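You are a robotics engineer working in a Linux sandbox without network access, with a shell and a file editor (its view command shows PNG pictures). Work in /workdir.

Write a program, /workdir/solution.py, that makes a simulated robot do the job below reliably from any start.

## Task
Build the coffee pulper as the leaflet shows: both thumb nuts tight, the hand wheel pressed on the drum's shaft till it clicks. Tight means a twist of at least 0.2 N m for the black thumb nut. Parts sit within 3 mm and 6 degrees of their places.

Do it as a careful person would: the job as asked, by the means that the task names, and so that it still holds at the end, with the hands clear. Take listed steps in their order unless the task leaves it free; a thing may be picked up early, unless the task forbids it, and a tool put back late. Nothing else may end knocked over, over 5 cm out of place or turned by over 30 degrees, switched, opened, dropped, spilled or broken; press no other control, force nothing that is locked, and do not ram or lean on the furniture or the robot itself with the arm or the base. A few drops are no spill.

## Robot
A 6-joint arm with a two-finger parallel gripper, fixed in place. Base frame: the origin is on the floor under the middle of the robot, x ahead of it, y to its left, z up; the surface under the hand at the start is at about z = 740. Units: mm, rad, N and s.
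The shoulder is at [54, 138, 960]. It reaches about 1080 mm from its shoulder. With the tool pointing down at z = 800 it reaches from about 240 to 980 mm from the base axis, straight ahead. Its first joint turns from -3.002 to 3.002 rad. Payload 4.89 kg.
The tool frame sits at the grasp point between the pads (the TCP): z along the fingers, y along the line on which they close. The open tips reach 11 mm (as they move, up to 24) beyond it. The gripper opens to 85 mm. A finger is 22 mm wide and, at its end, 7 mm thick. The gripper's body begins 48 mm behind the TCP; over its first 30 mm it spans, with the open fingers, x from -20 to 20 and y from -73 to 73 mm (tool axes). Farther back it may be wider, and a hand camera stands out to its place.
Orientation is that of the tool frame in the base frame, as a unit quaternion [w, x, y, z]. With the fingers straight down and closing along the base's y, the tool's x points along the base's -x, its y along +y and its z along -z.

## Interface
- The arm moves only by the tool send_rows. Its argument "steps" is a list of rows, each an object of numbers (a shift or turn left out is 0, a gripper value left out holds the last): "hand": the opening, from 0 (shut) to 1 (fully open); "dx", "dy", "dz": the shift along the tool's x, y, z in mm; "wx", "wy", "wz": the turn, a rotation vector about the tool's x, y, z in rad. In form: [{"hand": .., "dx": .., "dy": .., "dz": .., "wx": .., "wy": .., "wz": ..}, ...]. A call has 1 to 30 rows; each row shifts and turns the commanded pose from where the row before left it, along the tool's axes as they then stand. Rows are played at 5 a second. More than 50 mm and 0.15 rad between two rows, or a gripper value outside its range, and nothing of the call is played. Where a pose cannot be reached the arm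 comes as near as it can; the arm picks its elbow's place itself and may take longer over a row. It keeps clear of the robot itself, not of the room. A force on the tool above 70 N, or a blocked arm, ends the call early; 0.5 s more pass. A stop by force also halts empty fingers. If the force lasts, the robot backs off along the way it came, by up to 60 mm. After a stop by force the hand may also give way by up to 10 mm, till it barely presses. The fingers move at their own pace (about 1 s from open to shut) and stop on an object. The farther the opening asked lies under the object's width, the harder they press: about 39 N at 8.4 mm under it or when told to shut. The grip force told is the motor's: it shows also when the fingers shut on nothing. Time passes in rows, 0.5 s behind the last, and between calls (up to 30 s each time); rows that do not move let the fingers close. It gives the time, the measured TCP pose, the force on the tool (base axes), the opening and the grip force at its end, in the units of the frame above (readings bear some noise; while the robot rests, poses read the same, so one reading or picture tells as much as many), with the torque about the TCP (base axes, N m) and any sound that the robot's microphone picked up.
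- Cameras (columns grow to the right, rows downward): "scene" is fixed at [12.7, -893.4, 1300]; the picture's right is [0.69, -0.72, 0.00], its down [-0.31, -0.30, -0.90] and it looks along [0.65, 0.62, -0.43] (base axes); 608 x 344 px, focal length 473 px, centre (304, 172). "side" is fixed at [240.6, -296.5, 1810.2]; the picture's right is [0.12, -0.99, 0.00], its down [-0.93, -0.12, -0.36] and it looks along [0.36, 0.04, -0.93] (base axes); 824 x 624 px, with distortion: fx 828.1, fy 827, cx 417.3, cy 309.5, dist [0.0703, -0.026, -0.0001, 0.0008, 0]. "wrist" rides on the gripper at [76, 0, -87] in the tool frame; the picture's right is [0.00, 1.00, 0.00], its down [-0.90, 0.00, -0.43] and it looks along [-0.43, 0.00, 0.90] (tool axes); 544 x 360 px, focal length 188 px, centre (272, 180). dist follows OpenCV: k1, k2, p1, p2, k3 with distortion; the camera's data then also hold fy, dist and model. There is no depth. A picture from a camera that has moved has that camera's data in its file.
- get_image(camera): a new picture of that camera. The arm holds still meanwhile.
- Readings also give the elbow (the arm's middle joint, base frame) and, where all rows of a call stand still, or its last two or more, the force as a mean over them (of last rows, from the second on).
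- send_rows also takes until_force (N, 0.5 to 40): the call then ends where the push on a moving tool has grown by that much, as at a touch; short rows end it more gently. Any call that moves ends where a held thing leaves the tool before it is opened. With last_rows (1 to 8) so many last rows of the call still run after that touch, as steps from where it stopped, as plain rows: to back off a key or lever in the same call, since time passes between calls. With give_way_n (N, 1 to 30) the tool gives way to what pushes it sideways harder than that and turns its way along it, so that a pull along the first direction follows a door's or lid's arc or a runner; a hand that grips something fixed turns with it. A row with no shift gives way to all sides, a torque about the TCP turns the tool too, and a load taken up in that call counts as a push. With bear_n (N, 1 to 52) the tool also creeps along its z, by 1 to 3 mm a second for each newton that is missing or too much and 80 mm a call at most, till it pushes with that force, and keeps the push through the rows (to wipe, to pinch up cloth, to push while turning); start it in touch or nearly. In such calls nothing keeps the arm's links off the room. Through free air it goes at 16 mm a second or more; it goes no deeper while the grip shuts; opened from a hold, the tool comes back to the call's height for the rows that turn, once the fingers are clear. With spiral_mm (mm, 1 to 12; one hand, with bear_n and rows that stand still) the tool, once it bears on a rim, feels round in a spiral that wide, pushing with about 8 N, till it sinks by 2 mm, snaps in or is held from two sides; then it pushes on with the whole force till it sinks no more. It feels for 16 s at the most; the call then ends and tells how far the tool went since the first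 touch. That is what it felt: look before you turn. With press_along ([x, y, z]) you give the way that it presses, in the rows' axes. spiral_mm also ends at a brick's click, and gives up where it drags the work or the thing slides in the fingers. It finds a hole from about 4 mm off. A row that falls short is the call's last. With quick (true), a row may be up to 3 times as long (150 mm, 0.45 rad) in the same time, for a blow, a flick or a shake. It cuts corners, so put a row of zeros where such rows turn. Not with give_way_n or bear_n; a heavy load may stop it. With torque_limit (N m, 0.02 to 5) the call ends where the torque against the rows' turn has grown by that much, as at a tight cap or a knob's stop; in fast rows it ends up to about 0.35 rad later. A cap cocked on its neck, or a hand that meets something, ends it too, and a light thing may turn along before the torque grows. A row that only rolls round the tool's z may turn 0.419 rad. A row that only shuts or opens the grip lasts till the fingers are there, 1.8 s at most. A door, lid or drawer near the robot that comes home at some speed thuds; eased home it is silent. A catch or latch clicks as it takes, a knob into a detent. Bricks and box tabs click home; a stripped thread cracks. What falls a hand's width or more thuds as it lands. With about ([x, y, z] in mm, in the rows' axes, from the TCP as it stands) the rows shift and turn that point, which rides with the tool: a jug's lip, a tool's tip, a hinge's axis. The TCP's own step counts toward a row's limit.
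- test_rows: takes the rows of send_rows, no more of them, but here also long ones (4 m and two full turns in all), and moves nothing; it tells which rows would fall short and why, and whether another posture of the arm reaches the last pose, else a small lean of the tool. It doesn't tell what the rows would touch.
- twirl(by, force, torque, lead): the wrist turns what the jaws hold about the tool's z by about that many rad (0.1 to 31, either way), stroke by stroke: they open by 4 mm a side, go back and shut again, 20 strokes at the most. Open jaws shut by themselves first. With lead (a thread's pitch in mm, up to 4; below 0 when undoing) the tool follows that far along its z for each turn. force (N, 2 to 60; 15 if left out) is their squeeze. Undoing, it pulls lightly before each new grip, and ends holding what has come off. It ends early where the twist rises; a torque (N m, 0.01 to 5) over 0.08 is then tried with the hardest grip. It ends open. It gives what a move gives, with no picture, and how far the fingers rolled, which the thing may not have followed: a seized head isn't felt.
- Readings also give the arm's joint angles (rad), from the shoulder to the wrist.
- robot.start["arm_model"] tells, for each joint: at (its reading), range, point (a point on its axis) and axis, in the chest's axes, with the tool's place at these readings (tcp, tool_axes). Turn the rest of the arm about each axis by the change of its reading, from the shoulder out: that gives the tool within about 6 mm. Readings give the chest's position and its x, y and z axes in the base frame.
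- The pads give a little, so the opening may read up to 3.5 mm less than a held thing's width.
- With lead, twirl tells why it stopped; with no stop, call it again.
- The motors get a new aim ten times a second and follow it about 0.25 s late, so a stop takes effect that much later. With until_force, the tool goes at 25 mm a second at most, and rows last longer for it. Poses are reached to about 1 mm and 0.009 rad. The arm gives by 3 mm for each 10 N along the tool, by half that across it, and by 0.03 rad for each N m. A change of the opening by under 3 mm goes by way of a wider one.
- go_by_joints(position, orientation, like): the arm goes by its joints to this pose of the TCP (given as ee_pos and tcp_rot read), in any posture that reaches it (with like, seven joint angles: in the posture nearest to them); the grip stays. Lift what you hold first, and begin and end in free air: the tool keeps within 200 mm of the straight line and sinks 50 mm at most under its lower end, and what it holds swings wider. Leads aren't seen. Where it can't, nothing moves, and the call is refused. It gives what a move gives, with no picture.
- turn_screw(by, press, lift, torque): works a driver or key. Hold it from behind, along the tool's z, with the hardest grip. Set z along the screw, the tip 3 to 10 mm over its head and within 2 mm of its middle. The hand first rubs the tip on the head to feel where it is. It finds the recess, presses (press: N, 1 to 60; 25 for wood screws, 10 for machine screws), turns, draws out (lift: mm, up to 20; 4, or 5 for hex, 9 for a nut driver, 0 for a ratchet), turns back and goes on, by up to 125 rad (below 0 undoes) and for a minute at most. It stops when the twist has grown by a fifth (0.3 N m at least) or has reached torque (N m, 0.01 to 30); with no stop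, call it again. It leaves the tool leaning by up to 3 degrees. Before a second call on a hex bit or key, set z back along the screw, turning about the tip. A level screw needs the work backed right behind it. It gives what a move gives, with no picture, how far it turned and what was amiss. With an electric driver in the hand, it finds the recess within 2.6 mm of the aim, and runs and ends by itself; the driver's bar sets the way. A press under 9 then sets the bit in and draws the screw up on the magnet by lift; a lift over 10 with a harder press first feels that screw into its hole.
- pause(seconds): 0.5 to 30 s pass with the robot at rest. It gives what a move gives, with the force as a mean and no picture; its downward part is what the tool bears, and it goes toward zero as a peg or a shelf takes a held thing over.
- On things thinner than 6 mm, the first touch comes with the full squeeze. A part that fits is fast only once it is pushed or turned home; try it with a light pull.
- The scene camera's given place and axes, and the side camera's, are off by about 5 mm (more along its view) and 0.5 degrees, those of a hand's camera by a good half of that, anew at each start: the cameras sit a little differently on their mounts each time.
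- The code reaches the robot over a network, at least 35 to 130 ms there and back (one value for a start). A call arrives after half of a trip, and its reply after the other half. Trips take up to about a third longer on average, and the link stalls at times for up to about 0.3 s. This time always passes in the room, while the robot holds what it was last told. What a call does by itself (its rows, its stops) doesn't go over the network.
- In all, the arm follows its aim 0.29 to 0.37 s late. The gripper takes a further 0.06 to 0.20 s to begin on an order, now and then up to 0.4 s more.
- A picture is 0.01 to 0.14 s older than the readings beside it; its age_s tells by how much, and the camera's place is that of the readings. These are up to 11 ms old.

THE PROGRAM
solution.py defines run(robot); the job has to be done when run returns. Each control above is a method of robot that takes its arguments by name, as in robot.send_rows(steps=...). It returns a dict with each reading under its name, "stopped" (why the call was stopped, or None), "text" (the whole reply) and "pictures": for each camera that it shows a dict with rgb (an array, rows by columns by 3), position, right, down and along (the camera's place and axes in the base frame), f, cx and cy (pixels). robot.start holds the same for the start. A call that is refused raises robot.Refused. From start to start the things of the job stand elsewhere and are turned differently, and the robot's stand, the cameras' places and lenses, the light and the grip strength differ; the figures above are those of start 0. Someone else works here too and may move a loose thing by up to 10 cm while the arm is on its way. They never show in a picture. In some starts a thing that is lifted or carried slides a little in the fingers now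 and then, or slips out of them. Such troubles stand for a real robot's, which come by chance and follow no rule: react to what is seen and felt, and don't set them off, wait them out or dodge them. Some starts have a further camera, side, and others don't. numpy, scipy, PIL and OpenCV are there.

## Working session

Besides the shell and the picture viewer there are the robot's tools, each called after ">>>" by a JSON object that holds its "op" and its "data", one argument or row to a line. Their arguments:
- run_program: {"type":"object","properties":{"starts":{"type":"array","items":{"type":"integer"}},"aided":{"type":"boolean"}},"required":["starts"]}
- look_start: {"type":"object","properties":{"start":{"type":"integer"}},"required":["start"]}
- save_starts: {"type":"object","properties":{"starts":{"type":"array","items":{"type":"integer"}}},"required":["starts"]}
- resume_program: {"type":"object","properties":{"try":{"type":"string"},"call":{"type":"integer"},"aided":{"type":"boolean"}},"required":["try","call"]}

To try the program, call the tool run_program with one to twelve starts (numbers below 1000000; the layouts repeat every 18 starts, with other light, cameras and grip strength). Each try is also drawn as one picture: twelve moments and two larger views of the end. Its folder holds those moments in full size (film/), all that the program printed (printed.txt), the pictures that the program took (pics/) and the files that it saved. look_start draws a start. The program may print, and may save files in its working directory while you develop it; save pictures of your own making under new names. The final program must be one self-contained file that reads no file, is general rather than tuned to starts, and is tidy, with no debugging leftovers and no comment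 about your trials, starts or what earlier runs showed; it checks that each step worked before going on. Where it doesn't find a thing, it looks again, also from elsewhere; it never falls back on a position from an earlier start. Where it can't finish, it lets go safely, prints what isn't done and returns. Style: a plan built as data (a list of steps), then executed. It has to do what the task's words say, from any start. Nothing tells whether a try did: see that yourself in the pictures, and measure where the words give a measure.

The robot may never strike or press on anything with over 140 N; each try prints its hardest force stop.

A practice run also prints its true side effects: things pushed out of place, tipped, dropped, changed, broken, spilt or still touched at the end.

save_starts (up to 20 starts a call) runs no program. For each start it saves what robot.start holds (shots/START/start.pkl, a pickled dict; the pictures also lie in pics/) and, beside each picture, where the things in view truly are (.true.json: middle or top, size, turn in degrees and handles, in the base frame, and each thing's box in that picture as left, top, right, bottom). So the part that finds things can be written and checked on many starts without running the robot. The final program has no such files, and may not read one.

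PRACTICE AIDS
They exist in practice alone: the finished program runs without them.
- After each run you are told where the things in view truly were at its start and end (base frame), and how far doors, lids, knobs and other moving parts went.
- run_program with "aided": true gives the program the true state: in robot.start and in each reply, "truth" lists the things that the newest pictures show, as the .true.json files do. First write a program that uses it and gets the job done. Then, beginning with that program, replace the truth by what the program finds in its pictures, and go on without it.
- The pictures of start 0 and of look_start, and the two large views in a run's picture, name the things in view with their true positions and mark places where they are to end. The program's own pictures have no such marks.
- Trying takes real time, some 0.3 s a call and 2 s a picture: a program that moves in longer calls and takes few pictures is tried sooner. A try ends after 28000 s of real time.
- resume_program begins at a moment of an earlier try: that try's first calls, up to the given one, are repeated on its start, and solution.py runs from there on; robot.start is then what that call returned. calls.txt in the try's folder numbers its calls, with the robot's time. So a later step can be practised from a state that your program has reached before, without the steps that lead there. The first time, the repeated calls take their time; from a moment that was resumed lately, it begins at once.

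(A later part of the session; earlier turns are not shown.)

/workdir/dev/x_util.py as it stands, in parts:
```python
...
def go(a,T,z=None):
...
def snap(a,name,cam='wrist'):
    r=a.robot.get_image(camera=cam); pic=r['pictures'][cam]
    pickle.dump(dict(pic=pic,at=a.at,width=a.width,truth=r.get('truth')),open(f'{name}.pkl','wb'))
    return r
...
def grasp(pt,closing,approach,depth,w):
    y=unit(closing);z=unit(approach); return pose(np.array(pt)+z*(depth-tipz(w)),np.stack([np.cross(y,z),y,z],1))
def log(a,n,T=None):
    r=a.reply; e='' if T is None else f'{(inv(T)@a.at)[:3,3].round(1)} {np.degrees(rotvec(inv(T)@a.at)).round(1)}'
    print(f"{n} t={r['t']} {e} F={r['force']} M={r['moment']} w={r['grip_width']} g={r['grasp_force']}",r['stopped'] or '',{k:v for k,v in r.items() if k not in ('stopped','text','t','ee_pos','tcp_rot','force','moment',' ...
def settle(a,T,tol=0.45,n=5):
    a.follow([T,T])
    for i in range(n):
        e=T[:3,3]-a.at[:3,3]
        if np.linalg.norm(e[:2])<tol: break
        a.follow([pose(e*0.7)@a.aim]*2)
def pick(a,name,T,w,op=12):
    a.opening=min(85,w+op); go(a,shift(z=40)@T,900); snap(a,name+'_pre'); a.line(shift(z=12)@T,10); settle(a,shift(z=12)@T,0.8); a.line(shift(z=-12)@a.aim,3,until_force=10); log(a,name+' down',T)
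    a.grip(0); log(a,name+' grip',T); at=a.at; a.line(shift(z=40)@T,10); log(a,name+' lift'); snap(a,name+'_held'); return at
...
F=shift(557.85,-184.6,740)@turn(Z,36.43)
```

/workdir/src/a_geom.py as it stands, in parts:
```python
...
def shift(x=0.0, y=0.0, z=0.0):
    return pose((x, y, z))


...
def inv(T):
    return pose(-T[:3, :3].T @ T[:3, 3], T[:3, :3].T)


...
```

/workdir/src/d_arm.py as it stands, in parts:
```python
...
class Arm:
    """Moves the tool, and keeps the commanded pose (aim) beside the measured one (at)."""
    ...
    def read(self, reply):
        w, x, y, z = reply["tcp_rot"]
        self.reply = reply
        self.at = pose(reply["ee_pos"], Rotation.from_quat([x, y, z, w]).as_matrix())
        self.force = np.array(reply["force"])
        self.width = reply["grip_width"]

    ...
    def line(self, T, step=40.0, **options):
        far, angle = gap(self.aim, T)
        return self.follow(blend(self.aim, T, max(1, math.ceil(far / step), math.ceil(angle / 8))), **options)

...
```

```bash
cd /workdir && cat src/a_geom.py src/d_arm.py dev/x_util.py
```

```text
import itertools
import math
from dataclasses import dataclass, field

import cv2
import numpy as np
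from scipy.spatial import ConvexHull
from scipy.spatial.transform import Rotation

# ---------------------------------------------------------------- poses (4 x 4, mm)

X, Y, Z = np.eye(3)
TABLE_Z = 740.0
BOARD_Z = 749.0


def unit(v):
    v = np.asarray(v, float)
    return v / np.maximum(np.linalg.norm(v, axis=-1, keepdims=True), 1e-12)


def pose(at=(0, 0, 0), axes=None):
    T = np.eye(4)
    T[:3, 3] = at
    if axes is not None:
        T[:3, :3] = axes
    return T


def shift(x=0.0, y=0.0, z=0.0):
    return pose((x, y, z))


def spin(vector, about=(0, 0, 0)):
    """The turn by a rotation vector about a point."""
    R = cv2.Rodrigues(np.asarray(vector, float))[0]
    return pose(about - R @ np.asarray(about, float), R)


def turn(axis, degrees):
    return spin(np.asarray(axis, float) * math.radians(degrees))


def inv(T):
    return pose(-T[:3, :3].T @ T[:3, 3], T[:3, :3].T)


def apply(T, points):
    return np.asarray(points, float) @ T[:3, :3].T + T[:3, 3]


def rotvec(T):
    return Rotation.from_matrix(T[:3, :3]).as_rotvec()


def degrees_between(a, b):
    return math.degrees(math.acos(np.clip(unit(a) @ unit(b), -1, 1)))


def gap(A, B):
    """Distance (mm) and angle (degrees) between two poses."""
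    return np.linalg.norm(A[:3, 3] - B[:3, 3]), math.degrees(np.linalg.norm(rotvec(inv(A) @ B)))


def heading(v):
    return math.degrees(math.atan2(v[1], v[0]))


def across(axis):
    """Two unit vectors square to the axis and to each other."""
    u = unit(np.cross(axis, X if abs(axis[0]) < 0.9 else Y))
    return u, np.cross(axis, u)


def circle(centre, axis, radius, count):
    u, v = across(axis)
    a = (np.arange(count)[:, None] + 0.5) * 2 * np.pi / count
    return centre + radius * (np.cos(a) * u + np.sin(a) * v), np.cos(a) * v - np.sin(a) * u


# ---------------------------------------------------------------- shapes

class Piece:
    """A convex body. A round one also has its axis: (end, other end, radius)."""

    def __init__(self, corners, axis=None):
        self.corners = np.asarray(corners, float)
        self.planes = np.unique(ConvexHull(self.corners).equations.round(5) + 0.0, axis=0)
        self.axis = axis

    def edges(self, step):
        """Points and directions along each edge."""
        if self.axis:
            a, b, radius = self.axis
            return [circle(end, unit(b - a), radius, max(10, int(6.3 * radius / step))) for end in (a, b)]
        on = np.abs(self.corners @ self.planes[:, :3].T + self.planes[:, 3]) < 0.01
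        lines = []
        for i, j in itertools.combinations(range(len(on)), 2):
            if (on[i] & on[j]).sum() >= 2:
                a, b = self.corners[[i, j]]
                count = int(np.linalg.norm(b - a) / step)
                if count:
                    share = (np.arange(count)[:, None] + 0.5) / count
                    lines.append((a + share * (b - a), np.tile(unit(b - a), (count, 1))))
        return lines


def box(xs, ys, zs):
    return Piece(list(itertools.product(xs, ys, zs)))


def rod(a, b, radius):
    a, b = np.array(a, float), np.array(b, float)
    return Piece(np.vstack([circle(end, unit(b - a), radius, 16)[0] for end in (a, b)]), (a, b, radius))


def post(x, y, zs, radius):
    return rod((x, y, zs[0]), (x, y, zs[1]), radius)


class Shape:
    """A union of convex pieces, with points along the edges that a picture can show.

    Plain pieces hide and collide, but have no edges; rings (centre, axis, radius) are the rims of holes.
    """

    def __init__(self, pieces, plain=(), rings=(), step=3.0):
        self.pieces = [*pieces, *plain]
        self.step = step
        self.planes = np.vstack([p.planes for p in self.pieces])
        self.first = np.cumsum([0] + [len(p.planes) for p in self.pieces[:-1]])
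        self.corners = np.vstack([p.corners for p in self.pieces])
        self.low, self.high = self.corners.min(0), self.corners.max(0)
        self.middle = (self.low + self.high) / 2
        self.radius = np.linalg.norm(self.corners - self.middle, axis=1).max()
        self.rods = [p.axis for p in pieces if p.axis]
        lines = [np.zeros((0, 6))]
        for piece in pieces:
            for points, along in piece.edges(step):
                real = self.depth(points) > -0.3 if piece.axis else self.is_crease(points, along)
                lines.append(np.hstack([points, along])[real])
        for centre, axis, radius in rings:
            lines.append(np.hstack(circle(np.array(centre, float), axis, radius, max(10, int(6.3 * radius / step)))))
        self.points, self.along = np.hsplit(np.vstack(lines), 2)

    def depth(self, points):
        """How far each point lies outside the shape (at least); negative inside."""
        return np.maximum.reduceat(points @ self.planes[:, :3].T + self.planes[:, 3], self.first, axis=1).min(1)

    def is_crease(self, points, along):
        probes = points[:, None] + circle(np.zeros(3), along[0], 0.3, 24)[0]
        inside = (self.depth(probes.reshape(-1, 3)) < 0).reshape(len(points), 24).sum(1)
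        return (inside % 12) != 0

    def hides(self, points, eye):
        """Whether the shape lies between each point and the eye (one place, or one for each point)."""
        start = points @ self.planes[:, :3].T + self.planes[:, 3] + 0.05
        rate = (eye - points) @ self.planes[:, :3].T
        cross = -start / np.where(np.abs(rate) < 1e-9, 1e-9, rate)
        enter = np.maximum.reduceat(np.where(rate < -1e-9, cross, 0), self.first, axis=1)
        leave = np.minimum.reduceat(np.where(rate < -1e-9, 1, cross), self.first, axis=1)
        return (np.minimum(leave, 1) > np.maximum(enter, 0) + 1e-4).any(1)

    def outline(self, eye):
        """Points and directions of the edges and the round sides that are seen from the eye."""
        points, along = [self.points], [self.along]
        for a, b, radius in self.rods:
            axis = unit(b - a)
            out = eye - a - axis * (axis @ (eye - a))
            far = np.linalg.norm(out)
            if far > 1.5 * radius:
                count = max(1, int(np.linalg.norm(b - a) / self.step))
                line = a + (np.arange(count)[:, None] + 0.5) / count * (b - a)
                side = np.cross(axis, out) * math.sqrt(1 - (radius / far) ** 2)
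                points += [line + radius / far * (out * radius / far + s * side) for s in (1, -1)]
                along += [np.tile(axis, (count, 1))] * 2
        points, along = np.vstack(points), np.vstack(along)
        seen = ~self.hides(points, eye)
        return points[seen], along[seen]


# ---------------------------------------------------------------- the arm

DOWN = pose(axes=np.diag([-1.0, 1.0, -1.0]))
FULL_OPEN = 85.0


class Kinematics:
    """The arm with its elbow up: three parallel joints between a base joint and two wrist joints."""

    def __init__(self, start):
        model = start["arm_model"]
        p, axis = np.array(model["point"]), np.array(model["axis"])
        self.base = pose(start["chest position"], np.array(start["chest axes"]).T) @ pose(p[0])
        self.upper = np.linalg.norm(np.cross(p[3] - p[1], axis[1]))
        self.fore = np.linalg.norm(np.cross(p[4] - p[3], axis[1]))
        self.aside = (p[5] - p[0]) @ axis[1]
        self.ahead = (p[5] - p[6]) @ axis[5]
        self.hand = (model["tcp"] - p[5]) @ axis[6]
        self.low, self.high = np.delete(model["range"], 2, axis=0).T + np.array([[1], [-1]]) * 0.16
        self.low[4], self.high[4] = 0.3, math.pi - 0.3

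    def joints(self, T):
        """The joint angles for a tool pose, or None if it is out of reach."""
        T = inv(self.base) @ T
        wrist = T[:3, 3] - self.hand * T[:3, 2]
        far = math.hypot(*wrist[:2])
        if far < self.aside + 120:
            return None
        q1 = math.atan2(wrist[1], wrist[0]) - math.asin(self.aside / far)
        M = spin(-q1 * Z) @ T @ DOWN
        pitch = math.atan2(M[0, 2], M[2, 2])
        out = math.sqrt(far ** 2 - self.aside ** 2) - self.ahead * math.cos(pitch)
        up = wrist[2] + self.ahead * math.sin(pitch)
        bend = (out ** 2 + up ** 2 - self.upper ** 2 - self.fore ** 2) / (2 * self.upper * self.fore)
        if abs(bend) > 1:
            return None
        q3 = math.acos(bend)
        q2 = math.atan2(out, up) - math.atan2(self.fore * math.sin(q3), self.upper + self.fore * bend)
        q = np.array([q1, q2, q3, q2 + q3 - pitch, math.acos(-np.clip(M[1, 2], -1, 1)), -math.atan2(M[1, 0], M[1, 1])])
        return q if np.all(q > self.low) and np.all(q < self.high) else None

    def chain(self, q):
        """The tool pose for joint angles, and the points: elbow, forearm's end, first and second wrist joint."""
        plane = self.base @ spin(q[0] * Z)
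        elbow = self.upper * np.array([math.sin(q[1]), 0, math.cos(q[1])])
        end = elbow + self.fore * np.array([math.sin(q[1] + q[2]), 0, math.cos(q[1] + q[2])])
        first = plane @ pose(end + self.aside * Y) @ spin((q[1] + q[2] - q[3]) * Y)
        second = first @ shift(x=self.ahead) @ spin((math.pi / 2 - q[4]) * X) @ spin(-q[5] * Z)
        points = np.vstack([apply(plane, [elbow, end]), first[:3, 3], second[:3, 3]])
        return second @ DOWN @ shift(z=self.hand), points


def blend(A, B, count):
    """Poses on the straight way from A to B, without A."""
    w = rotvec(inv(A) @ B)
    return [pose(A[:3, 3] + s * (B - A)[:3, 3], (A @ spin(s * w))[:3, :3]) for s in np.arange(1, count + 1) / count]


class Arm:
    """Moves the tool, and keeps the commanded pose (aim) beside the measured one (at)."""

    def __init__(self, robot):
        self.robot = robot
        self.kin = Kinematics(robot.start)
        self.opening = FULL_OPEN
        self.read(robot.start)
        self.aim = self.at

    def read(self, reply):
        w, x, y, z = reply["tcp_rot"]
        self.reply = reply
        self.at = pose(reply["ee_pos"], Rotation.from_quat([x, y, z, w]).as_matrix())
        self.force = np.array(reply["force"])
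        self.width = reply["grip_width"]

    def follow(self, path, **options):
        """Plays a list of poses as rows. Returns why the arm stopped, or None."""
        for first in range(0, len(path), 30):
            rows = []
            for T in path[first:first + 30]:
                step = inv(self.aim) @ T
                values = [*step[:3, 3], *rotvec(step), self.opening / FULL_OPEN]
                rows.append(dict(zip(("dx", "dy", "dz", "wx", "wy", "wz", "hand"), map(float, values))))
                self.aim = T
            self.read(self.robot.send_rows(steps=rows, **options))
            off, angle = gap(self.aim, self.at)
            if self.reply["stopped"] or "bear_n" in options or "give_way_n" in options or off > 8 or angle > 4:
                self.aim = self.at
            if self.reply["stopped"]:
                return self.reply["stopped"]
        return None

    def line(self, T, step=40.0, **options):
        far, angle = gap(self.aim, T)
        return self.follow(blend(self.aim, T, max(1, math.ceil(far / step), math.ceil(angle / 8))), **options)

    def sweep(self, A, B):
        """The poses from A to B when all joints move evenly, or None if either is out of reach."""
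        qa, qb = self.kin.joints(A), self.kin.joints(B)
        if qa is None or qb is None:
            return None
        count = 1
        while True:
            path = [A] + [self.kin.chain(qa + s * (qb - qa))[0] for s in np.arange(1, count) / count] + [B]
            over = max(np.max(np.divide(gap(a, b), (45, 8))) for a, b in zip(path, path[1:]))
            if over <= 1 and np.abs(qb - qa).max() < 0.2 * count:
                return path[1:]
            count = max(count + 1, math.ceil(count * over))

    def grip(self, opening):
        self.opening = float(np.clip(opening, 0, FULL_OPEN))
        return self.follow([self.aim] * 2)

import pickle
def tool(p,yaw,lean=0,roll=0): return pose(p)@turn(Z,yaw)@turn(Y,-lean)@turn(X,roll)@DOWN
def go(a,T,z=None):
    pts=[T] if z is None else [pose([*a.aim[:2,3],max(z,a.aim[2,3])],a.aim[:3,:3]),pose([*T[:2,3],max(z,T[2,3])],T[:3,:3]),T]
    if any(a.kin.joints(P) is None for P in pts): print('unreachable',T[:3,3]); return False
    path=[];A=a.aim
    for P in pts:
        if max(gap(A,P))>0.01: path+=a.sweep(A,P)
        A=P
    s=a.follow(path+[T])
    if s: print('STOP',s)
    return True
def snap(a,name,cam='wrist'):
    r=a.robot.get_image(camera=cam); pic=r['pictures'][cam]
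    pickle.dump(dict(pic=pic,at=a.at,width=a.width,truth=r.get('truth')),open(f'{name}.pkl','wb'))
    return r
def view(target,yaw,lean,dist,off=0):
    T=tool([0,0,0],yaw,lean); d=T[:3,:3]@turn(Y,-25.5+off)[:3,2]
    T[:3,3]=np.array(target)-d*dist-T[:3,:3]@[76,0,-87]
    return T
def tipz(w): return -32.8+math.sqrt(57**2-(w/2-6)**2)
def grasp(pt,closing,approach,depth,w):
    y=unit(closing);z=unit(approach); return pose(np.array(pt)+z*(depth-tipz(w)),np.stack([np.cross(y,z),y,z],1))
def log(a,n,T=None):
    r=a.reply; e='' if T is None else f'{(inv(T)@a.at)[:3,3].round(1)} {np.degrees(rotvec(inv(T)@a.at)).round(1)}'
    print(f"{n} t={r['t']} {e} F={r['force']} M={r['moment']} w={r['grip_width']} g={r['grasp_force']}",r['stopped'] or '',{k:v for k,v in r.items() if k not in ('stopped','text','t','ee_pos','tcp_rot','force','moment','grip_width','grasp_force','joint angles','elbow','chest position','chest axes','truth','pictures') and 'joints allow' not in k} or '')
def settle(a,T,tol=0.45,n=5):
    a.follow([T,T])
    for i in range(n):
        e=T[:3,3]-a.at[:3,3]
        if np.linalg.norm(e[:2])<tol: break
        a.follow([pose(e*0.7)@a.aim]*2)
def pick(a,name,T,w,op=12):
    a.opening=min(85,w+op); go(a,shift(z=40)@T,900); snap(a,name+'_pre'); a.line(shift(z=12)@T,10); settle(a,shift(z=12)@T,0.8); a.line(shift(z=-12)@a.aim,3,until_force=10); log(a,name+' down',T)
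    a.grip(0); log(a,name+' grip',T); at=a.at; a.line(shift(z=40)@T,10); log(a,name+' lift'); snap(a,name+'_held'); return at
def place(a,name,T,h,w,d=Z,force=8,z=910,rel=5):
    H=pose(d*h)@T; go(a,pose(d*15)@H,z); a.line(H,5); settle(a,H); log(a,name+' hover',T); snap(a,name+'_hover')
    a.line(pose(-d*(h+3))@a.aim,2,until_force=force); log(a,name+' in',T); snap(a,name+'_in')
    if rel: a.grip(w+rel); log(a,name+' open',T)
F=shift(557.85,-184.6,740)@turn(Z,36.43)
```

```bash
cd /workdir && cat dev/fit0.py dev/f1.py dev/f2.py dev/v.py dev/mont.py; sed -n '/^def run/,$p' solution.py
```

```text
import sys; sys.path.insert(0,'/workdir/dev')
exec(open('/workdir/src/a_geom.py').read())
from v import load, mont
import os
GAMMA=float(os.environ.get('G',1.5))
class Pic:
    def __init__(s,d):
        s.rgb=np.asarray(d['rgb']); s.T=pose(d['position'],np.stack([d['right'],d['down'],d['along']],1)); s.T[:3,:3]=Rotation.from_matrix(s.T[:3,:3]).as_matrix()
        s.f=d['f']; s.c=np.array([d['cx'],d['cy']])-0.5
        im=cv2.GaussianBlur((s.rgb.astype(np.float32)/255)**GAMMA,(0,0),0.6); s.lum=cv2.GaussianBlur(im,(0,0),1.5)
        s.gx=cv2.Scharr(im,-1,1,0)/32; s.gy=cv2.Scharr(im,-1,0,1)/32
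        s.mask=np.zeros((360,544),np.uint8)
        cv2.fillPoly(s.mask,[np.array([[0,359],[0,330],[90,260],[150,232],[186,204],[203,204],[210,230],[196,300],[348,300],[334,230],[338,204],[358,204],[394,232],[454,260],[543,330],[543,359]])],1)
def measure(pic,C,shape,T,R,others=()):
    M=inv(C)@T; eye=inv(M)[:3,3]
    P,A=shape.outline(eye)
    for sh,To in others:
        k=~sh.hides(apply(inv(To)@T,P),apply(inv(To),C[:3,3])); P,A=P[k],A[k]
    Q=apply(M,P); D=A@M[:3,:3].T
    uv=Q[:,:2]/Q[:,2:]*pic.f+pic.c
    t=D[:,:2]-Q[:,:2]/Q[:,2:]*D[:,2:]; fore=np.linalg.norm(t,axis=1); t=unit(t); n=np.stack([-t[:,1],t[:,0]],1)
    k=(Q[:,2]>20)&(uv[:,0]>4)&(uv[:,0]<540)&(uv[:,1]>4)&(uv[:,1]<356)&(fore>0.25)
    k[k]=pic.mask[uv[k,1].astype(int),uv[k,0].astype(int)]==0
    P,A,Q,uv,n=P[k],A[k],Q[k],uv[k],n[k]
    if len(P)==0: return P,A,Q,uv,n,np.zeros(0),np.zeros(0)
    s=np.arange(-2*R-1,2*R+1.01,0.5)
    xy=(uv[:,None]+s[None,:,None]*n[:,None]).astype(np.float32)
    gx=cv2.remap(pic.gx,xy,None,cv2.INTER_CUBIC); gy=cv2.remap(pic.gy,xy,None,cv2.INTER_CUBIC)
    k=cv2.remap(pic.lum,uv[:,None].astype(np.float32),None,cv2.INTER_LINEAR); k=255/GAMMA*(k+0.005)**(1/GAMMA-1); gx*=k; gy*=k
    gn=np.linalg.norm(gx*n[:,None,:1]+gy*n[:,None,1:],axis=2); gt=np.linalg.norm(-gx*n[:,None,1:]+gy*n[:,None,:1],axis=2)
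    a,b,c=gn[:,:-2],gn[:,1:-1],gn[:,2:]
    pk=(b>=a)&(b>c); off=s[1:-1]+0.25*(a-c)/np.minimum(a-2*b+c,-1e-6)
    st=np.maximum(b-1.5*gt[:,1:-1],0); st=st**2/(st**2+25)*pk
    j=(st*np.exp(-0.5*(off/R)**2)).argmax(1); i=np.arange(len(j))
    return P,A,Q,uv,n,np.where(st[i,j]>0,off[i,j],0),st[i,j]
def jac(pic,Q,n):
    g=np.concatenate([n,-(n*Q[:,:2]).sum(1,keepdims=True)/Q[:,2:]],1)*pic.f/Q[:,2:]
    return g
def fit(items,E,fitE=True,Rs=(5,4,3,2,2,1.5,1.2,1,1,1),flat=True):
    """items: [shape,T,pics]"""
    for R in Rs:
        N=6*len(items)+6; H=np.eye(N)*1e-6; b=np.zeros(N); st=[]
        for m,(shape,T,pics) in enumerate(items):
            rs=[]
            for pic in pics:
                C=pic.T@E; P,A,Q,uv,n,r,w=measure(pic,C,shape,T,R); g=jac(pic,Q,n); gw=g@C[:3,:3].T
                J=np.zeros((len(P),N)); J[:,6*m:6*m+3]=gw; J[:,6*m+3:6*m+6]=np.cross(P@T[:3,:3].T,gw)
                J[:,-6:-3]=-g; J[:,-3:]=-np.cross(Q,g)
                w=w/(1+(r/(0.4*R))**2); H+=J.T@(J*w[:,None]); b+=J.T@(w*r); rs.append(np.stack([r,w],1))
            rs=np.vstack(rs); st.append((len(rs),float(round(rs[:,1].mean(),2)),float(round(np.sqrt((rs[:,0]**2*rs[:,1]).sum()/rs[:,1].sum()),2))))
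            if flat:
                for q in ((2,3,4) if flat==2 else (3,4)): H[6*m+q,6*m+q]+=1e12
        e=np.r_[E[:3,3],rotvec(E)]; W=np.array([1/9]*3+[1/0.005**2]*3)*3; H[-6:,-6:]+=np.diag(W); b[-6:]-=W*e
        if not fitE: H[-6:,-6:]+=np.eye(6)*1e14
        d=np.linalg.solve(H,b)
        for m,it in enumerate(items):
            it[1]=pose(d[6*m:6*m+3])@spin(d[6*m+3:6*m+6],it[1][:3,3])@it[1]
        E=E@pose(d[-6:-3])@spin(d[-3:])
    for it,s in zip(items,st): print(it[1][:3,3].round(2),round(heading(it[1][:3,0]),2),it[1][:3,2].round(3),s)
    print('E',E[:3,3].round(2),np.degrees(rotvec(E)).round(3))
    return E
def overlay(pic,E,shape,T,half=(110,90),scale=3,R=1.5):
    P,A,Q,uv,n,r,w=measure(pic,pic.T@E,shape,T,R)
    im=cv2.resize(pic.rgb,None,fx=scale,fy=scale,interpolation=cv2.INTER_CUBIC)
    for p,ww,rr in zip(uv,w,r):
        cv2.circle(im,tuple(((p+0.5)*scale*16-8).astype(int)),14,(0,255,0) if ww>0.3 and abs(rr)<0.7 else (255,0,255),-1,cv2.LINE_AA,4)
    c=((uv.min(0)+uv.max(0))/2).astype(int); c=np.clip(c,half,(544-half[0],360-half[1]))
    return np.ascontiguousarray(im[(c[1]-half[1])*scale:(c[1]+half[1])*scale,(c[0]-half[0])*scale:(c[0]+half[0])*scale][::-1,::-1])
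def report(shape,T,pics,E,R=2,minn=6):
    rows={}
    for pic in pics:
        C=pic.T@E; P,A,Q,uv,n,r,w=measure(pic,C,shape,T,R); g=jac(pic,Q,n)@(inv(C)@T)[:3,:3]
        for p,a,gg,rr,ww in zip(P,A,g,r,w):
            k=np.abs(a).argmax()
            if abs(a[k])>0.9999 and ww>0.15: rows.setdefault((k,)+tuple(np.delete(p,k).round(1)),[]).append((*np.delete(gg,k),rr,ww))
    for key,v in sorted(rows.items()):
        v=np.array(v)
        if len(v)<minn: continue
        d=np.zeros(2)
        for it in range(8):
            w=v[:,3]/(1+((v[:,2]-v[:,:2]@d)/0.5)**2); H=v[:,:2].T@(v[:,:2]*w[:,None])+np.eye(2)*0.3; d=np.linalg.solve(H,v[:,:2].T@(w*v[:,2]))
        sd=np.sqrt(np.diag(np.linalg.inv(H))); nm=np.delete(['x','y','z'],key[0])
        if sd.min()<0.6: print('xyz'[key[0]]+'|',' '.join(f'{nm[i]}={key[1+i]:.1f}'+(f'{d[i]:+.1f}' if sd[i]<0.6 else '?') for i in range(2)),len(v),end=' ;  ')
    print()
exec(open('/workdir/dev/pfit.py').read())
def fr(b0,b1,bx,bt,bwf,bk,bwh,fr,sb,sh,xi,xo,n0,n1,nz,wh,sx,sy,sz,sr,px,py,pz,pr,hx,hy,hz,hr,k0,k1,kf,kg,kz,rx,r0,r1,rz):
    p=[box((-bx,bx),(b0,b1),(0,bt)),box((-xi,xi),(bwf,bk),(bt,bwh)),box((-xi,xi),(fr,sb),(bt,sh))]
    for s in (1,-1):
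        p+=[box((xi*s,xo*s),(fr,n0),(bt,wh)),box((xi*s,xo*s),(n1,bk),(bt,wh)),box((xi*s,xo*s),(n0,n1),(bt,nz)),
            post(sx*s,sy,(wh,sz),sr),post(px*s,py,(wh,pz),pr),post(hx*s,hy,(bwh,hz),hr),box((k0*s,k1*s),(kf,fr),(bt,kz)),
            box((rx*s,xi*s),(fr,r0),(sh,rz)),box((rx*s,xi*s),(r1,sb),(sh,rz))]
    p+=[box((-k0,k0),(kf,kg),(bt,kz))]
    return Shape(p,step=4.013)
par=dict(b0=-88,b1=52,bx=84,bt=8,bwf=34,bk=48,bwh=104,fr=-48,sb=-30,sh=32,xi=60,xo=74,n0=-6.6,n1=6.6,nz=68,wh=80,sx=67,sy=22,sz=104,sr=3,px=67,py=-22,pz=89,pr=2.7,hx=28,hy=41,hz=118,hr=4,k0=28.6,k1=32.6,kf=-88,kg=-84,kz=16,rx=53,r0=-45,r1=-34,rz=80)
pics=pics_of('006_start0/fr*','002_start0/frame[0246]')
F,T,E=pfit(fr,par,shift(568.5,-199,740)@turn(Z,36.43)@shift(y=17.9),pics,shift(-.4,1.4,-1.2),True,Rs=(1.5,1,1,1,1))
pickle.dump(E,open(f'/workdir/dev/E0_{GAMMA}.pkl','wb'))
exec(open('/workdir/dev/pfit.py').read())
E=pickle.load(open('/workdir/dev/E0.pkl','rb')); ims=[]
def show(sh,T,pics,ks,half=(80,70)): ims.extend(overlay(pics[k],E,sh,T,half,3 if half[0]==80 else 6) for k in ks)
def hopper(tx,t0,t1,bx,b0,b1,h,t,c0,c1,ch,fx,f1,ft,hx,hr):
    def corner(i,j,top,inner):
        x=(tx if top else bx)-t*inner; y=((t0,t1) if top else (b0,b1))[j]+t*inner*(1-2*j)
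        return (x*(2*i-1),y,h*top)
    ring=[(0,0),(1,0),(1,1),(0,1)]
    p=[Piece([corner(*c,top,inner) for c in (ring[k],ring[k-1]) for top in (0,1) for inner in (0,1)]) for k in range(4)]
    p+=[box((-tx+3,tx-3),(c0,c1),(h-ch,h)),box((-fx,fx),(b1-1,f1),(0,ft))]
    return Shape(p,rings=[((s*hx,41,ft),Z,hr) for s in (1,-1)],step=3.013)
def drum(r,x0,x1,sr,e0,c0,c1,cr,e1):
    return Shape([rod((x0,0,0),(x1,0,0),r),rod((e0,0,0),(x0,0,0),sr),rod((x1,0,0),(c0,0,0),sr),rod((c0,0,0),(c1,0,0),cr),rod((c1,0,0),(e1,0,0),sr)],step=3.013)
def wheel(ro,ri,h,hr,hh,br,sw,s0,s1,kx,kr,kh):
    p=[post(0,0,(0,hh),hr),post(kx,0,(h,kh),kr),box((-ri-1,ri+1),(-sw,sw),(s0,s1)),box((-sw,sw),(-ri-1,ri+1),(s0,s1))]
    a=np.linspace(0,2*np.pi,17)
    pl=[Piece([(r*np.cos(b),r*np.sin(b),z) for r in (ri+1,ro-.1) for b in a[k:k+2] for z in (0,h-.05)]) for k in range(16)]
    return Shape(p,pl,[((0,0,z),Z,r) for z in (0,h) for r in (ri,ro)]+[((0,0,hh),Z,br)],step=3.013)
def nut(kr,k0,k1,br,hr): return Shape([post(0,0,(0,k0),br),post(0,0,(k0,k1),kr)],rings=[((0,0,k1),Z,hr)],step=2.013)
def cap(w,l,h,hy,hr): return Shape([box((-w,w),(-l,l),(0,h))],rings=[((0,s*hy,h),Z,hr) for s in (1,-1)],step=2.013)
def plate(w,l,h): return Shape([box((-l,l),(-w,w),(0,h))],step=3.013)
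def chute(xo,xi,l,f0,f1,c0,c1):
    return Shape([Piece([(x,y,z) for x in xs for y,z in ((-l,0),(l,0),(-l,a),(l,b))]) for xs,a,b in (((-xi,xi),f0,f1),((xi,xo),c0,c1),((-xo,-xi),c0,c1))],step=2.013)
w=sys.argv[1:]
if 'h' in w:
    pics=pics_of('006_start0/hopper*','003_start0/hopper[1245]')
    sh,T,_=pfit(hopper,dict(tx=56,t0=-59,t1=28,bx=38,b0=-43,b1=24,h=58,t=2.5,c0=-21,c1=-9,ch=10,fx=40,f1=50,ft=4,hx=28,hr=4.7),shift(767,-556,749)@turn(Z,24)@shift(y=4.5),pics,E,Rs=(5,4,3,2,1.5,1,1),sig=6); show(sh,T,pics,(0,2,4))
if 'w' in w:
    pics=pics_of('006_start0/wheel*','003_start0/wheel[124]')
    sh,T,_=pfit(wheel,dict(ro=50,ri=39,h=9,hr=12,hh=22,br=5.5,sw=4,s0=1,s1=7,kx=43,kr=9,kh=53),shift(609,-445,749)@turn(Z,-93),pics,E,Rs=(4,3,2,1.5,1,1)); show(sh,T,pics,(0,2,3))
if 'd' in w:
    pics=pics_of('006_start0/drum*','003_start0/drum[0134]','003_start0/shaft*')
    sh,T,_=pfit(drum,dict(r=28,x0=-56,x1=56,sr=6,e0=-70,c0=76,c1=86,cr=9,e1=106),shift(651,49,777)@turn(Z,-85)@shift(x=-18),pics,E,Rs=(5,4,3,2,1.5,1,1),fix=(3,4),sig=6); show(sh,T,pics,(0,1,9))
if 'n' in w:
    pics=pics_of('006_start0/nut*')
    sh,T,_=pfit(nut,dict(kr=13,k0=11,k1=24,br=7,hr=3.3),shift(539,-366,740),pics,E,Rs=(3,2,1.5,1,1),fix=(2,3,4,5)); show(sh,T,pics,(0,3),(40,35))
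if 'c' in w:
    pics=pics_of('003_start0/cap*')
    sh,T,_=pfit(cap,dict(w=7,l=32,h=12,hy=22,hr=3.6),shift(750,-260,740)@turn(Z,38),pics,E,Rs=(3,2,1.5,1,1))
if 'p' in w:
    pics=pics_of('006_start0/plate*')
    sh,T,_=pfit(plate,dict(w=5,l=59,h=72),shift(738,62,749)@turn(Z,-85),pics,E,Rs=(3,2,1.5,1,1))
if 'u' in w:
    pics=pics_of('006_start0/chute*','003_start0/chute[0246]')
    sh,T,_=pfit(chute,dict(xo=28,xi=25,l=17,f0=10,f1=28,c0=22,c1=40),shift(556,37,749)@turn(Z,-85),pics,E,Rs=(4,3,2,1.5,1,1)); show(sh,T,pics,(2,),(40,35))
mont(ims,f'/workdir/dev/m{w[0]}.png',3)
import pickle,sys,numpy as np,cv2
sys.path.insert(0,'/workdir/dev')
from mont import mont
def load(f): return pickle.load(open(f,'rb'))['pic']
if __name__=='__main__':
    fs=sys.argv[4:]
    mont([load(f)['rgb'] for f in fs],sys.argv[1],int(sys.argv[2]),float(sys.argv[3]),[f.split('/')[-1] for f in fs])
import sys
from PIL import Image, ImageDraw
def mont(files,out,cols,scale=1.0,labels=None):
    ims=[Image.open(f).convert('RGB') if isinstance(f,str) else Image.fromarray(f) for f in files]
    ims=[i.resize((int(i.width*scale),int(i.height*scale)),Image.LANCZOS) for i in ims]
    w=max(i.width for i in ims);h=max(i.height for i in ims)
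    M=Image.new('RGB',(w*cols,h*((len(ims)+cols-1)//cols)))
    for k,i in enumerate(ims):
        M.paste(i,(k%cols*w,k//cols*h))
        ImageDraw.Draw(M).text((k%cols*w+3,k//cols*h+3),str(labels[k] if labels else (files[k] if isinstance(files[k],str) else k)),fill=(255,0,255))
    M.save(out)
if __name__=='__main__':
    mont(sys.argv[4:],sys.argv[1],int(sys.argv[2]),float(sys.argv[3]))
def run(robot):
    a=Arm(robot)
    a.opening=0; go(a,tool([420,-100,780],0),950); a.line(tool([420,-100,755],0),1,until_force=4); log(a,'touch'); print(a.at[2,3]); a.line(shift(z=30)@a.aim)
    P=shift(650.15,67.39,776.9)@turn(Z,-85.42); G=grasp([0,0,0],Y,-Z,4,56)
    at=pick(a,'drum',P@G,56); G[:3,3]+=((inv(P)@at)[:3,3]-G[:3,3])*[1,0,1]
    T=F@shift(z=74)@turn(X,42)@G; place(a,'drum',T,18,56,rel=4); a.line(T@shift(z=-50),10); log(a,'out')
    for name,P,s in (('cap0',shift(749.73,-259.83,740)@turn(Z,38.06+180),1),('cap1',shift(627,-578,749)@turn(Z,-102),-1)):
        G=grasp([6.5,0,3],-Y,-Z,0,64)
        at=pick(a,name,P@G,64,10); G[:3,3]+=((inv(P)@at)[:3,3]-G[:3,3])*[1,0,1]
        T=F@shift(67*s,0,80)@turn(Z,90-90*s)@G; place(a,name,T,28,64); a.line(shift(z=50)@T,10)
    snap(a,'end'); print(a.robot.get_image(camera='side').get('truth'))
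```

View /workdir/start0/pics/000_side.png

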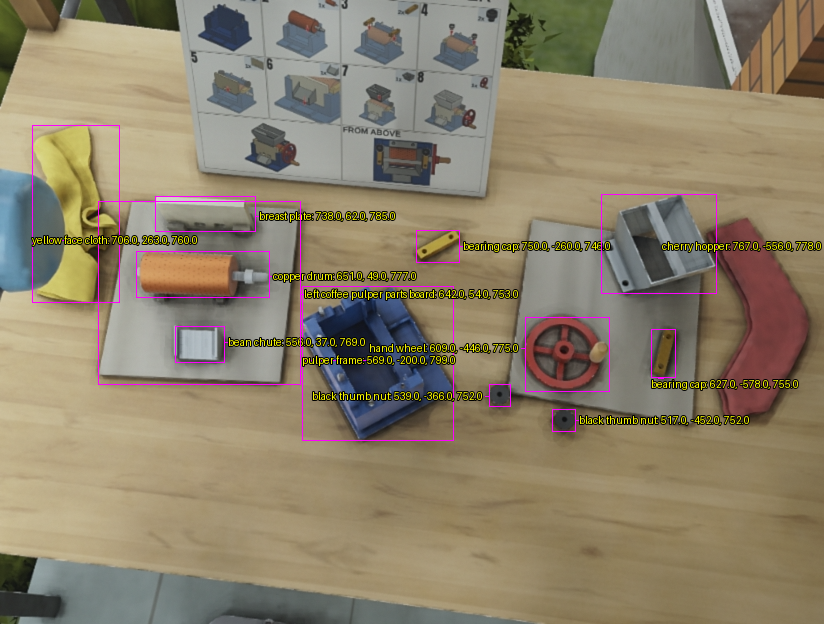

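View /workdir/start0/pics/000_wrist.png

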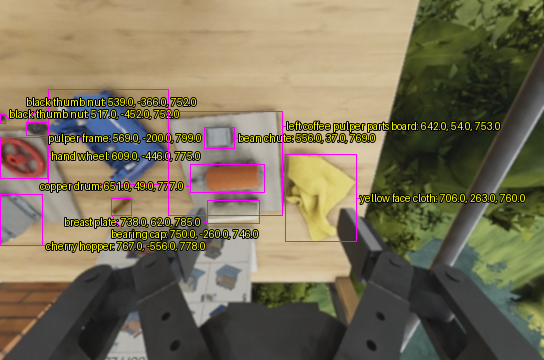

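```bash
cd /workdir && cat runs/007_start0/printed.txt | cut -c1-330; tail -5 runs/007_start0/calls.txt | cut -c1-200; ls runs/007_start0; cat shots/0/pics/000_side.true.json | head -c 2500
```

```text
touch t=7.8  F=[0.7, 0.2, -0.7] M=[-0.01, 0.02, -0.01] w=0.3 g=30.4 stopped in row 18: the force on the tool changed by as much as was asked; the commanded pose now lies on the row's line, as far along as the tool got {'stopped in row 18': "the force on the tool changed by as much as was asked; the commanded pose now lies on the
763.8
drum down t=18.0 [-1.4  0.1 -0.4] [ 0.2 -0.3  0.1] F=[-0.8, 0.2, -0.7] M=[0.02, -0.02, -0.03] w=68.4 g=0.0  
drum grip t=19.7 [-1.4 -0.1 -0.6] [ 0.2 -0.3  0.1] F=[0.4, 0.3, 0.1] M=[-0.03, 0.03, 0.01] w=55.7 g=38.0  {'mean force': [-0.19, 0.17, -0.09]}
drum lift t=21.2  F=[0.6, 0.0, -4.7] M=[0.0, -0.02, -0.01] w=55.7 g=37.6  
drum hover t=33.4 [  0.1  11.7 -13.4] [0.3 0.3 0.4] F=[0.8, 1.0, -4.1] M=[-0.06, 0.0, 0.01] w=56.0 g=37.4  
drum in t=36.6 [-0.1 -0.6  1. ] [0.1 0.  0.4] F=[-1.9, 1.3, -2.4] M=[0.04, -0.1, -0.07] w=56.0 g=37.2 stopped in row 11: the force on the tool changed by as much as was asked; the commanded pose now lies on the row's line, as far along as the tool got {'stopped in row 11': "the force on the tool changed by as much as was asked; 
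drum open t=38.0 [-0.4 -1.2  0.4] [0.1 0.  0.4] F=[0.3, 0.4, -0.4] M=[0.0, -0.02, 0.0] w=59.9 g=0.2  {'mean force': [-0.62, 0.25, -0.78]}
out t=40.0  F=[-0.3, 0.3, 0.2] M=[-0.02, 0.01, -0.02] w=59.9 g=0.0  
cap0 down t=48.0 [-0.8 -0.3 -0.2] [-0.3  0.1 -0.2] F=[-0.3, 0.1, 0.2] M=[-0.05, 0.01, -0.01] w=73.9 g=0.1  
cap0 grip t=49.6 [-0.8 -0.3 -0.4] [-0.3  0.1 -0.2] F=[-0.4, 0.3, 2.1] M=[0.0, 0.0, 0.03] w=63.8 g=38.2  {'mean force': [-0.09, 0.13, 1.23]}
cap0 lift t=51.1  F=[0.2, -0.6, -0.9] M=[0.04, 0.0, 0.01] w=63.8 g=38.5  
cap0 hover t=60.0 [ -0.    0.2 -28.4] [-0.1 -0.  -0.2] F=[-0.6, 0.1, -0.8] M=[0.01, -0.01, 0.0] w=63.8 g=37.8  {'mean force': [0.07, 0.1, -0.93]}
cap0 in t=64.0 [0.1 0.2 0.1] [-0.3 -0.1 -0.2] F=[-1.8, 0.4, 4.7] M=[-0.04, -0.05, 0.0] w=63.8 g=38.1  
cap0 open t=65.8 [0.1 0.2 0.1] [-0.2 -0.1 -0.2] F=[0.1, 0.4, -0.5] M=[-0.02, 0.0, 0.02] w=69.6 g=0.2  {'mean force': [-0.3, 0.16, -0.26]}
cap1 down t=81.0 [ 1.  -0.4 -0.1] [-0.  -0.2  0. ] F=[0.5, -0.3, -0.1] M=[-0.01, -0.03, 0.04] w=74.5 g=0.1  
cap1 grip t=83.1 [ 0.9 -0.3 -0.3] [-0.  -0.2  0. ] F=[0.5, 0.2, -0.2] M=[-0.04, -0.05, 0.01] w=63.9 g=38.5  {'mean force': [-0.12, -0.15, 0.11]}
cap1 lift t=84.6  F=[-0.2, 0.0, -0.6] M=[0.0, -0.01, 0.01] w=63.9 g=38.5  
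cap1 hover t=92.0 [  0.1   0.4 -28.4] [-0.   0.1  0.1] F=[-0.6, 0.0, -0.5] M=[-0.03, -0.01, 0.06] w=63.9 g=37.9  
cap1 in t=96.0 [ 0.2 -0.4 -0.1] [ 0.  0. -0.] F=[-2.8, 1.4, 4.6] M=[0.04, -0.04, -0.01] w=63.9 g=38.3  
cap1 open t=97.9 [ 0.2 -0.4 -0.2] [-0.   0.1  0.1] F=[-0.4, 0.7, 0.2] M=[0.0, -0.04, -0.01] w=69.2 g=0.1  {'mean force': [-0.36, -0.04, -0.18]}
[{'name': 'pulper frame', 'centre': [569.0, -200.0, 799.0], 'size': [168.0, 140.0, 118.0], 'yaw': 36.0, 'tilt': 0, 'foot_top_z': [740.0, 858.0]}, {'name': 'copper drum', 'centre': [573.0, -174.0, 813.0], 'size': [56.0, 56.0, 176.0], 'yaw': 126.0, 'tilt': 90, 'foot_top_z': [775.0, 852.0]}, {'name': 'breast plate', 'centre': [738.
58 96.2 s get_image
59 97.9 s send_rows
60 99.8 s send_rows
61 99.9 s get_image
62 100.0 s get_image
calls.txt
cap0_held.pkl
cap0_hover.pkl
cap0_in.pkl
cap0_pre.pkl
cap1_held.pkl
cap1_hover.pkl
cap1_in.pkl
cap1_pre.pkl
drum_held.pkl
drum_hover.pkl
drum_in.pkl
drum_pre.pkl
end.pkl
film
film.png
pics
printed.txt
solution.py
{"time_s": 0.0, "things": [{"name": "pulper frame", "centre": [569.0, -200.0, 799.0], "size": [168.0, 140.0, 118.0], "yaw": 36.0, "tilt": 0, "foot_top_z": [740.0, 858.0], "box": [302, 286, 453, 440]}, {"name": "copper drum", "centre": [651.0, 49.0, 777.0], "size": [56.0, 56.0, 176.0], "yaw": -175.0, "tilt": 90, "foot_top_z": [748.0, 806.0], "box": [136, 251, 269, 297]}, {"name": "breast plate", "centre": [738.0, 62.0, 785.0], "size": [118.0, 10.0, 72.0], "yaw": -85.0, "tilt": 0, "foot_top_z": [749.0, 821.0], "box": [155, 196, 255, 231]}, {"name": "bean chute", "centre": [556.0, 37.0, 769.0], "size": [56.0, 34.0, 40.0], "yaw": -85.0, "tilt": 0, "foot_top_z": [749.0, 789.0], "box": [175, 326, 224, 362]}, {"name": "bearing cap", "centre": [750.0, -260.0, 746.0], "size": [14.0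, 64.0, 12.0], "yaw": 38.0, "tilt": 0, "foot_top_z": [740.0, 752.0], "box": [416, 230, 459, 262]}, {"name": "bearing cap", "centre": [627.0, -578.0, 755.0], "size": [14.0, 64.0, 12.0], "yaw": -102.0, "tilt": 0, "foot_top_z": [749.0, 761.0], "box": [651, 329, 675, 377]}, {"name": "cherry hopper", "centre": [767.0, -556.0, 778.0], "size": [112.0, 109.0, 58.0], "yaw": 24.0, "tilt": 0, "foot_top_z": [749.0, 807.0], "box": [601, 194, 716, 293]}, {"name": "black thumb nut", "centre": [517.0, -452.0, 752.0], "size": [27.0, 26.0, 24.0], "yaw": 144.0, "tilt": 0, "foot_top_z": [740.0, 764.0], "box": [552, 409, 575, 431]}, {"name": "black thumb nut", "centre": [539.0, -366.0, 752.0], "size": [27.0, 26.0, 24.0], "yaw": 42.0, "tilt": 0, "foot_top_z": [740.0, 764.0], "box": [489, 384, 510, 406]}, {"name": "hand wheel", "centre": [609.0, -446.0, 775.0], "size": [102.0, 100.0, 53.0], "yaw": -93.0, "tilt": 0, "foot_top_z": [749.0, 802.0], "box": [525, 317, 609, 391]}, {"name": "left coffee pulper parts board", "centre": [642.0, 54.0, 753.0], "size": [240.0, 260.0, 27.0], "yaw": -85.0, "tilt": 0, "foot_top_z": [740.0, 767.0], "box": [98, 201, 300, 384]}, {"name": "yellow face cloth", "centre": [706.0, 263.0, 760.0], "corners": [[862.0, 314.0, 746.0], [675.0, 373.0, 745.0], [599.0, 197.0, 757.0], [879.0, 282.0, 743.0]], "top_z": 797.0, "own_corners": [[608.0, 277.0, 743.0], [685.0, 205.0, 743.0], [879.0, 282.0, 743.0], [675.0, 373.0, 745.0]], "lies_open": 0.34, "box": [32, 125, 119, 302]}]}
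```

```bash
cd /workdir && python - <<'E'
s=open('dev/x_util.py').read()
s=s.replace("and 'joints allow' not in k}","and 'joints allow' not in k and 'stopped in' not in k}").replace("r['stopped'] or ''","(r['stopped'] or '')[:60]")
open('dev/x_util.py','w').write(s)
E
cat src/a_geom.py src/d_arm.py dev/x_util.py > solution.py; cat >> solution.py <<'E'

def run(robot):
    a=Arm(robot); a.opening=a.width
    for name,P,s in (('nut0',shift(538.79,-365.58,740),1),('nut1',shift(517,-452,740),-1)):
        G=grasp([0,0,24],Y,-Z,9,26)
        at=pick(a,name,P@G,26,14); G[:3,3]+=((inv(P)@at)[:3,3]-G[:3,3])*[1,0,1]
        S=F@shift(67*s,22,92); S[:3,:3]=np.eye(3)
        T=S@G; go(a,shift(z=35)@T,910); H=shift(z=18)@T; a.line(H,5); settle(a,H); log(a,name+' hover',T); snap(a,name+'_hover')
        a.line(shift(z=-20)@a.aim,1.5,until_force=6); log(a,name+' in',T); snap(a,name+'_in')
        for i in range(4):
            r=robot.twirl(by=31,force=15,torque=0.3,lead=1.0); a.read(r); a.aim=a.at; a.opening=a.width; log(a,name+' twirl',T); print(r['text'][:700]); snap(a,f'{name}_tw{i}')
            print([t for t in robot.get_image(camera='side').get('truth') if 'nut' in t['name']])
            if r['stopped']: break
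        a.line(shift(z=50)@a.aim,10)
    snap(a,'end')
E
```

```text
(no output)
```

>>> {"op": "resume_program", "data": {
  "try": "007_start0",
  "call": 62,
  "aided": true
}}

```text
start 0: the program ran to its end; ended at 477 s after 56 calls; force stops 0; side effects: none; picture: runs/008_start0/film.png
truly, at the start (base frame, mm): pulper frame middle [569.0, -200.0, 799.0], turned 36.0 degrees; copper drum middle [651.0, 49.0, 777.0], turned -175.0 degrees; breast plate middle [738.0, 62.0, 785.0], turned -85.0 degrees; bean chute middle [556.0, 37.0, 769.0], turned -85.0 degrees; bearing cap middle [750.0, -260.0, 746.0], turned 38.0 degrees; bearing cap middle [627.0, -578.0, 755.0], turned -102.0 degrees; cherry hopper middle [767.0, -556.0, 778.0], turned 24.0 degrees; black thumb nut middle [517.0, -452.0, 752.0], turned 144.0 degrees; black thumb nut middle [539.0, -366.0, 752.0], turned 42.0 degrees; hand wheel middle [609.0, -446.0, 775.0], turned -93.0 degrees; left coffee pulper parts board middle [642.0, 54.0, 753.0], turned -85.0 degrees; yellow face cloth middle [706.0, 263.0, 760.0], its own corners [[608.0, 277.0, 743.0], [685.0, 205.0, 743.0], [879.0, 282.0, 743.0], [675.0, 373.0, 745.0]], 34% lying open
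truly, at the end (base frame, mm): pulper frame middle [568.0, -199.0, 799.0], turned 36.0 degrees; copper drum middle [573.0, -174.0, 813.0], turned 126.0 degrees; breast plate middle [738.0, 62.0, 785.0], turned -85.0 degrees; bean chute middle [556.0, 37.0, 769.0], turned -85.0 degrees; bearing cap middle [612.0, -145.0, 826.0], turned -144.0 degrees; bearing cap middle [504.0, -225.0, 826.0], turned -144.0 degrees; cherry hopper middle [767.0, -556.0, 778.0], turned 24.0 degrees; black thumb nut middle [491.0, -207.0, 844.0], turned 116.0 degrees; black thumb nut middle [599.0, -128.0, 844.0], turned 5.0 degrees; hand wheel middle [609.0, -446.0, 775.0], turned -93.0 degrees; left coffee pulper parts board middle [642.0, 54.0, 753.0], turned -85.0 degrees; right coffee pulper parts board middle [672.0, -504.0, 744.0], turned -93.0 degrees; coffee pulper leaflet middle [927.0, -107.0, 873.0], turned -88.0 degrees
1, 0.11, 0.04]
moment: [0.0, 0.01, -0.01]
grip_width: 38.6
grasp_force: 0.0
joint angles: [-0.721, 0.169, 0.0, 2.136, 2.297, 1.59, 2.588]
elbow: [118.8, -41.6, 1380.6]
chest position: [0.3, -0.1, 959.9]
chest axes: [[1.0, 0.0, 0.0], [0.0, 1.0, 0.0], [0.0, 0.0, 1.0]]
fingers rolled: 19.024
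strokes: 7
[{'name': 'black thumb nut', 'centre': [491.0, -207.0, 847.0], 'size': [27.0, 26.0, 24.0], 'yaw': 135.0, 'tilt': 0, 'foot_top_z': [835.0, 859.0]}, {'name': 'black thumb nut', 'centre': [599.0, -128.0, 844.0], 'size': [27.0, 26.0, 24.0], 'yaw': 5.0, 'tilt': 0, 'foot_top_z': [832.0, 856.0]}]
nut1 twirl t=439.6 [ 0.7 -0.6 -2.4] [  -1.5   -0.5 -170.2] F=[0.4, -0.3, 0.7] M=[0.0, 0.0, 0.0] w=38.6 g=0.0  {'mean force': [-0.06, -0.32, -0.3], 'fingers rolled': 15.708, 'strokes': 6}
t: 439.6
ee_pos: [490.9, -207.3, 872.8]
tcp_rot: [-0.003, 0.996, -0.085, -0.009]
force: [0.4, -0.3, 0.7]
mean force: [-0.06, -0.32, -0.3]
moment: [0.0, 0.0, 0.0]
grip_width: 38.6
grasp_force: 0.0
joint angles: [-0.73, 0.171, 0.0, 2.133, 2.286, 1.578, 2.585]
elbow: [117.9, -42.8, 1377.2]
chest position: [0.3, -0.1, 959.9]
chest axes: [[1.0, 0.0, 0.0], [0.0, 1.0, 0.0], [0.0, 0.0, 1.0]]
fingers rolled: 15.708
strokes: 6
[{'name': 'black thumb nut', 'centre': [491.0, -207.0, 844.0], 'size': [27.0, 26.0, 24.0], 'yaw': -46.0, 'tilt': 0, 'foot_top_z': [832.0, 856.0]}, {'name': 'black thumb nut', 'centre': [599.0, -128.0, 844.0], 'size': [27.0, 26.0, 24.0], 'yaw': 5.0, 'tilt': 0, 'foot_top_z': [832.0, 856.0]}]
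nut1 twirl t=474.6 [ 0.4 -0.5 -2.4] [ 0.   1.  27.3] F=[0.6, -1.0, 0.2] M=[0.0, -0.01, -0.01] w=38.6 g=0.1 the twist at the wrist rose to the torque asked for {'mean force': [0.11, -0.01, -0.17], 'fingers rolled': 3.159, 'strokes': 4}
t: 474.6
ee_pos: [491.2, -207.2, 872.8]
tcp_rot: [-0.009, 0.236, 0.972, 0.0]
force: [0.6, -1.0, 0.2]
mean force: [0.11, -0.01, -0.17]
moment: [0.0, -0.01, -0.01]
grip_width: 38.6
grasp_force: 0.1
joint angles: [-0.728, 0.171, 0.0, 2.133, 2.288, 1.578, -0.251]
elbow: [117.9, -42.8, 1377.2]
chest position: [0.3, -0.1, 959.9]
chest axes: [[1.0, 0.0, 0.0], [0.0, 1.0, 0.0], [0.0, 0.0, 1.0]]
fingers rolled: 3.159
strokes: 4
stopped: the twist at the wrist rose to the torque asked for
[{'name': 'black thumb nut', 'centre': [491.0, -207.0, 844.0], 'size': [27.0, 26.0, 24.0], 'yaw': 116.0, 'tilt': 0, 'foot_top_z': [832.0, 856.0]}, {'name': 'black thumb nut', 'centre': [599.0, -128.0, 844.0], 'size': [27.0, 26.0, 24.0], 'yaw': 5.0, 'tilt': 0, 'foot_top_z': [832.0, 856.0]}]
```

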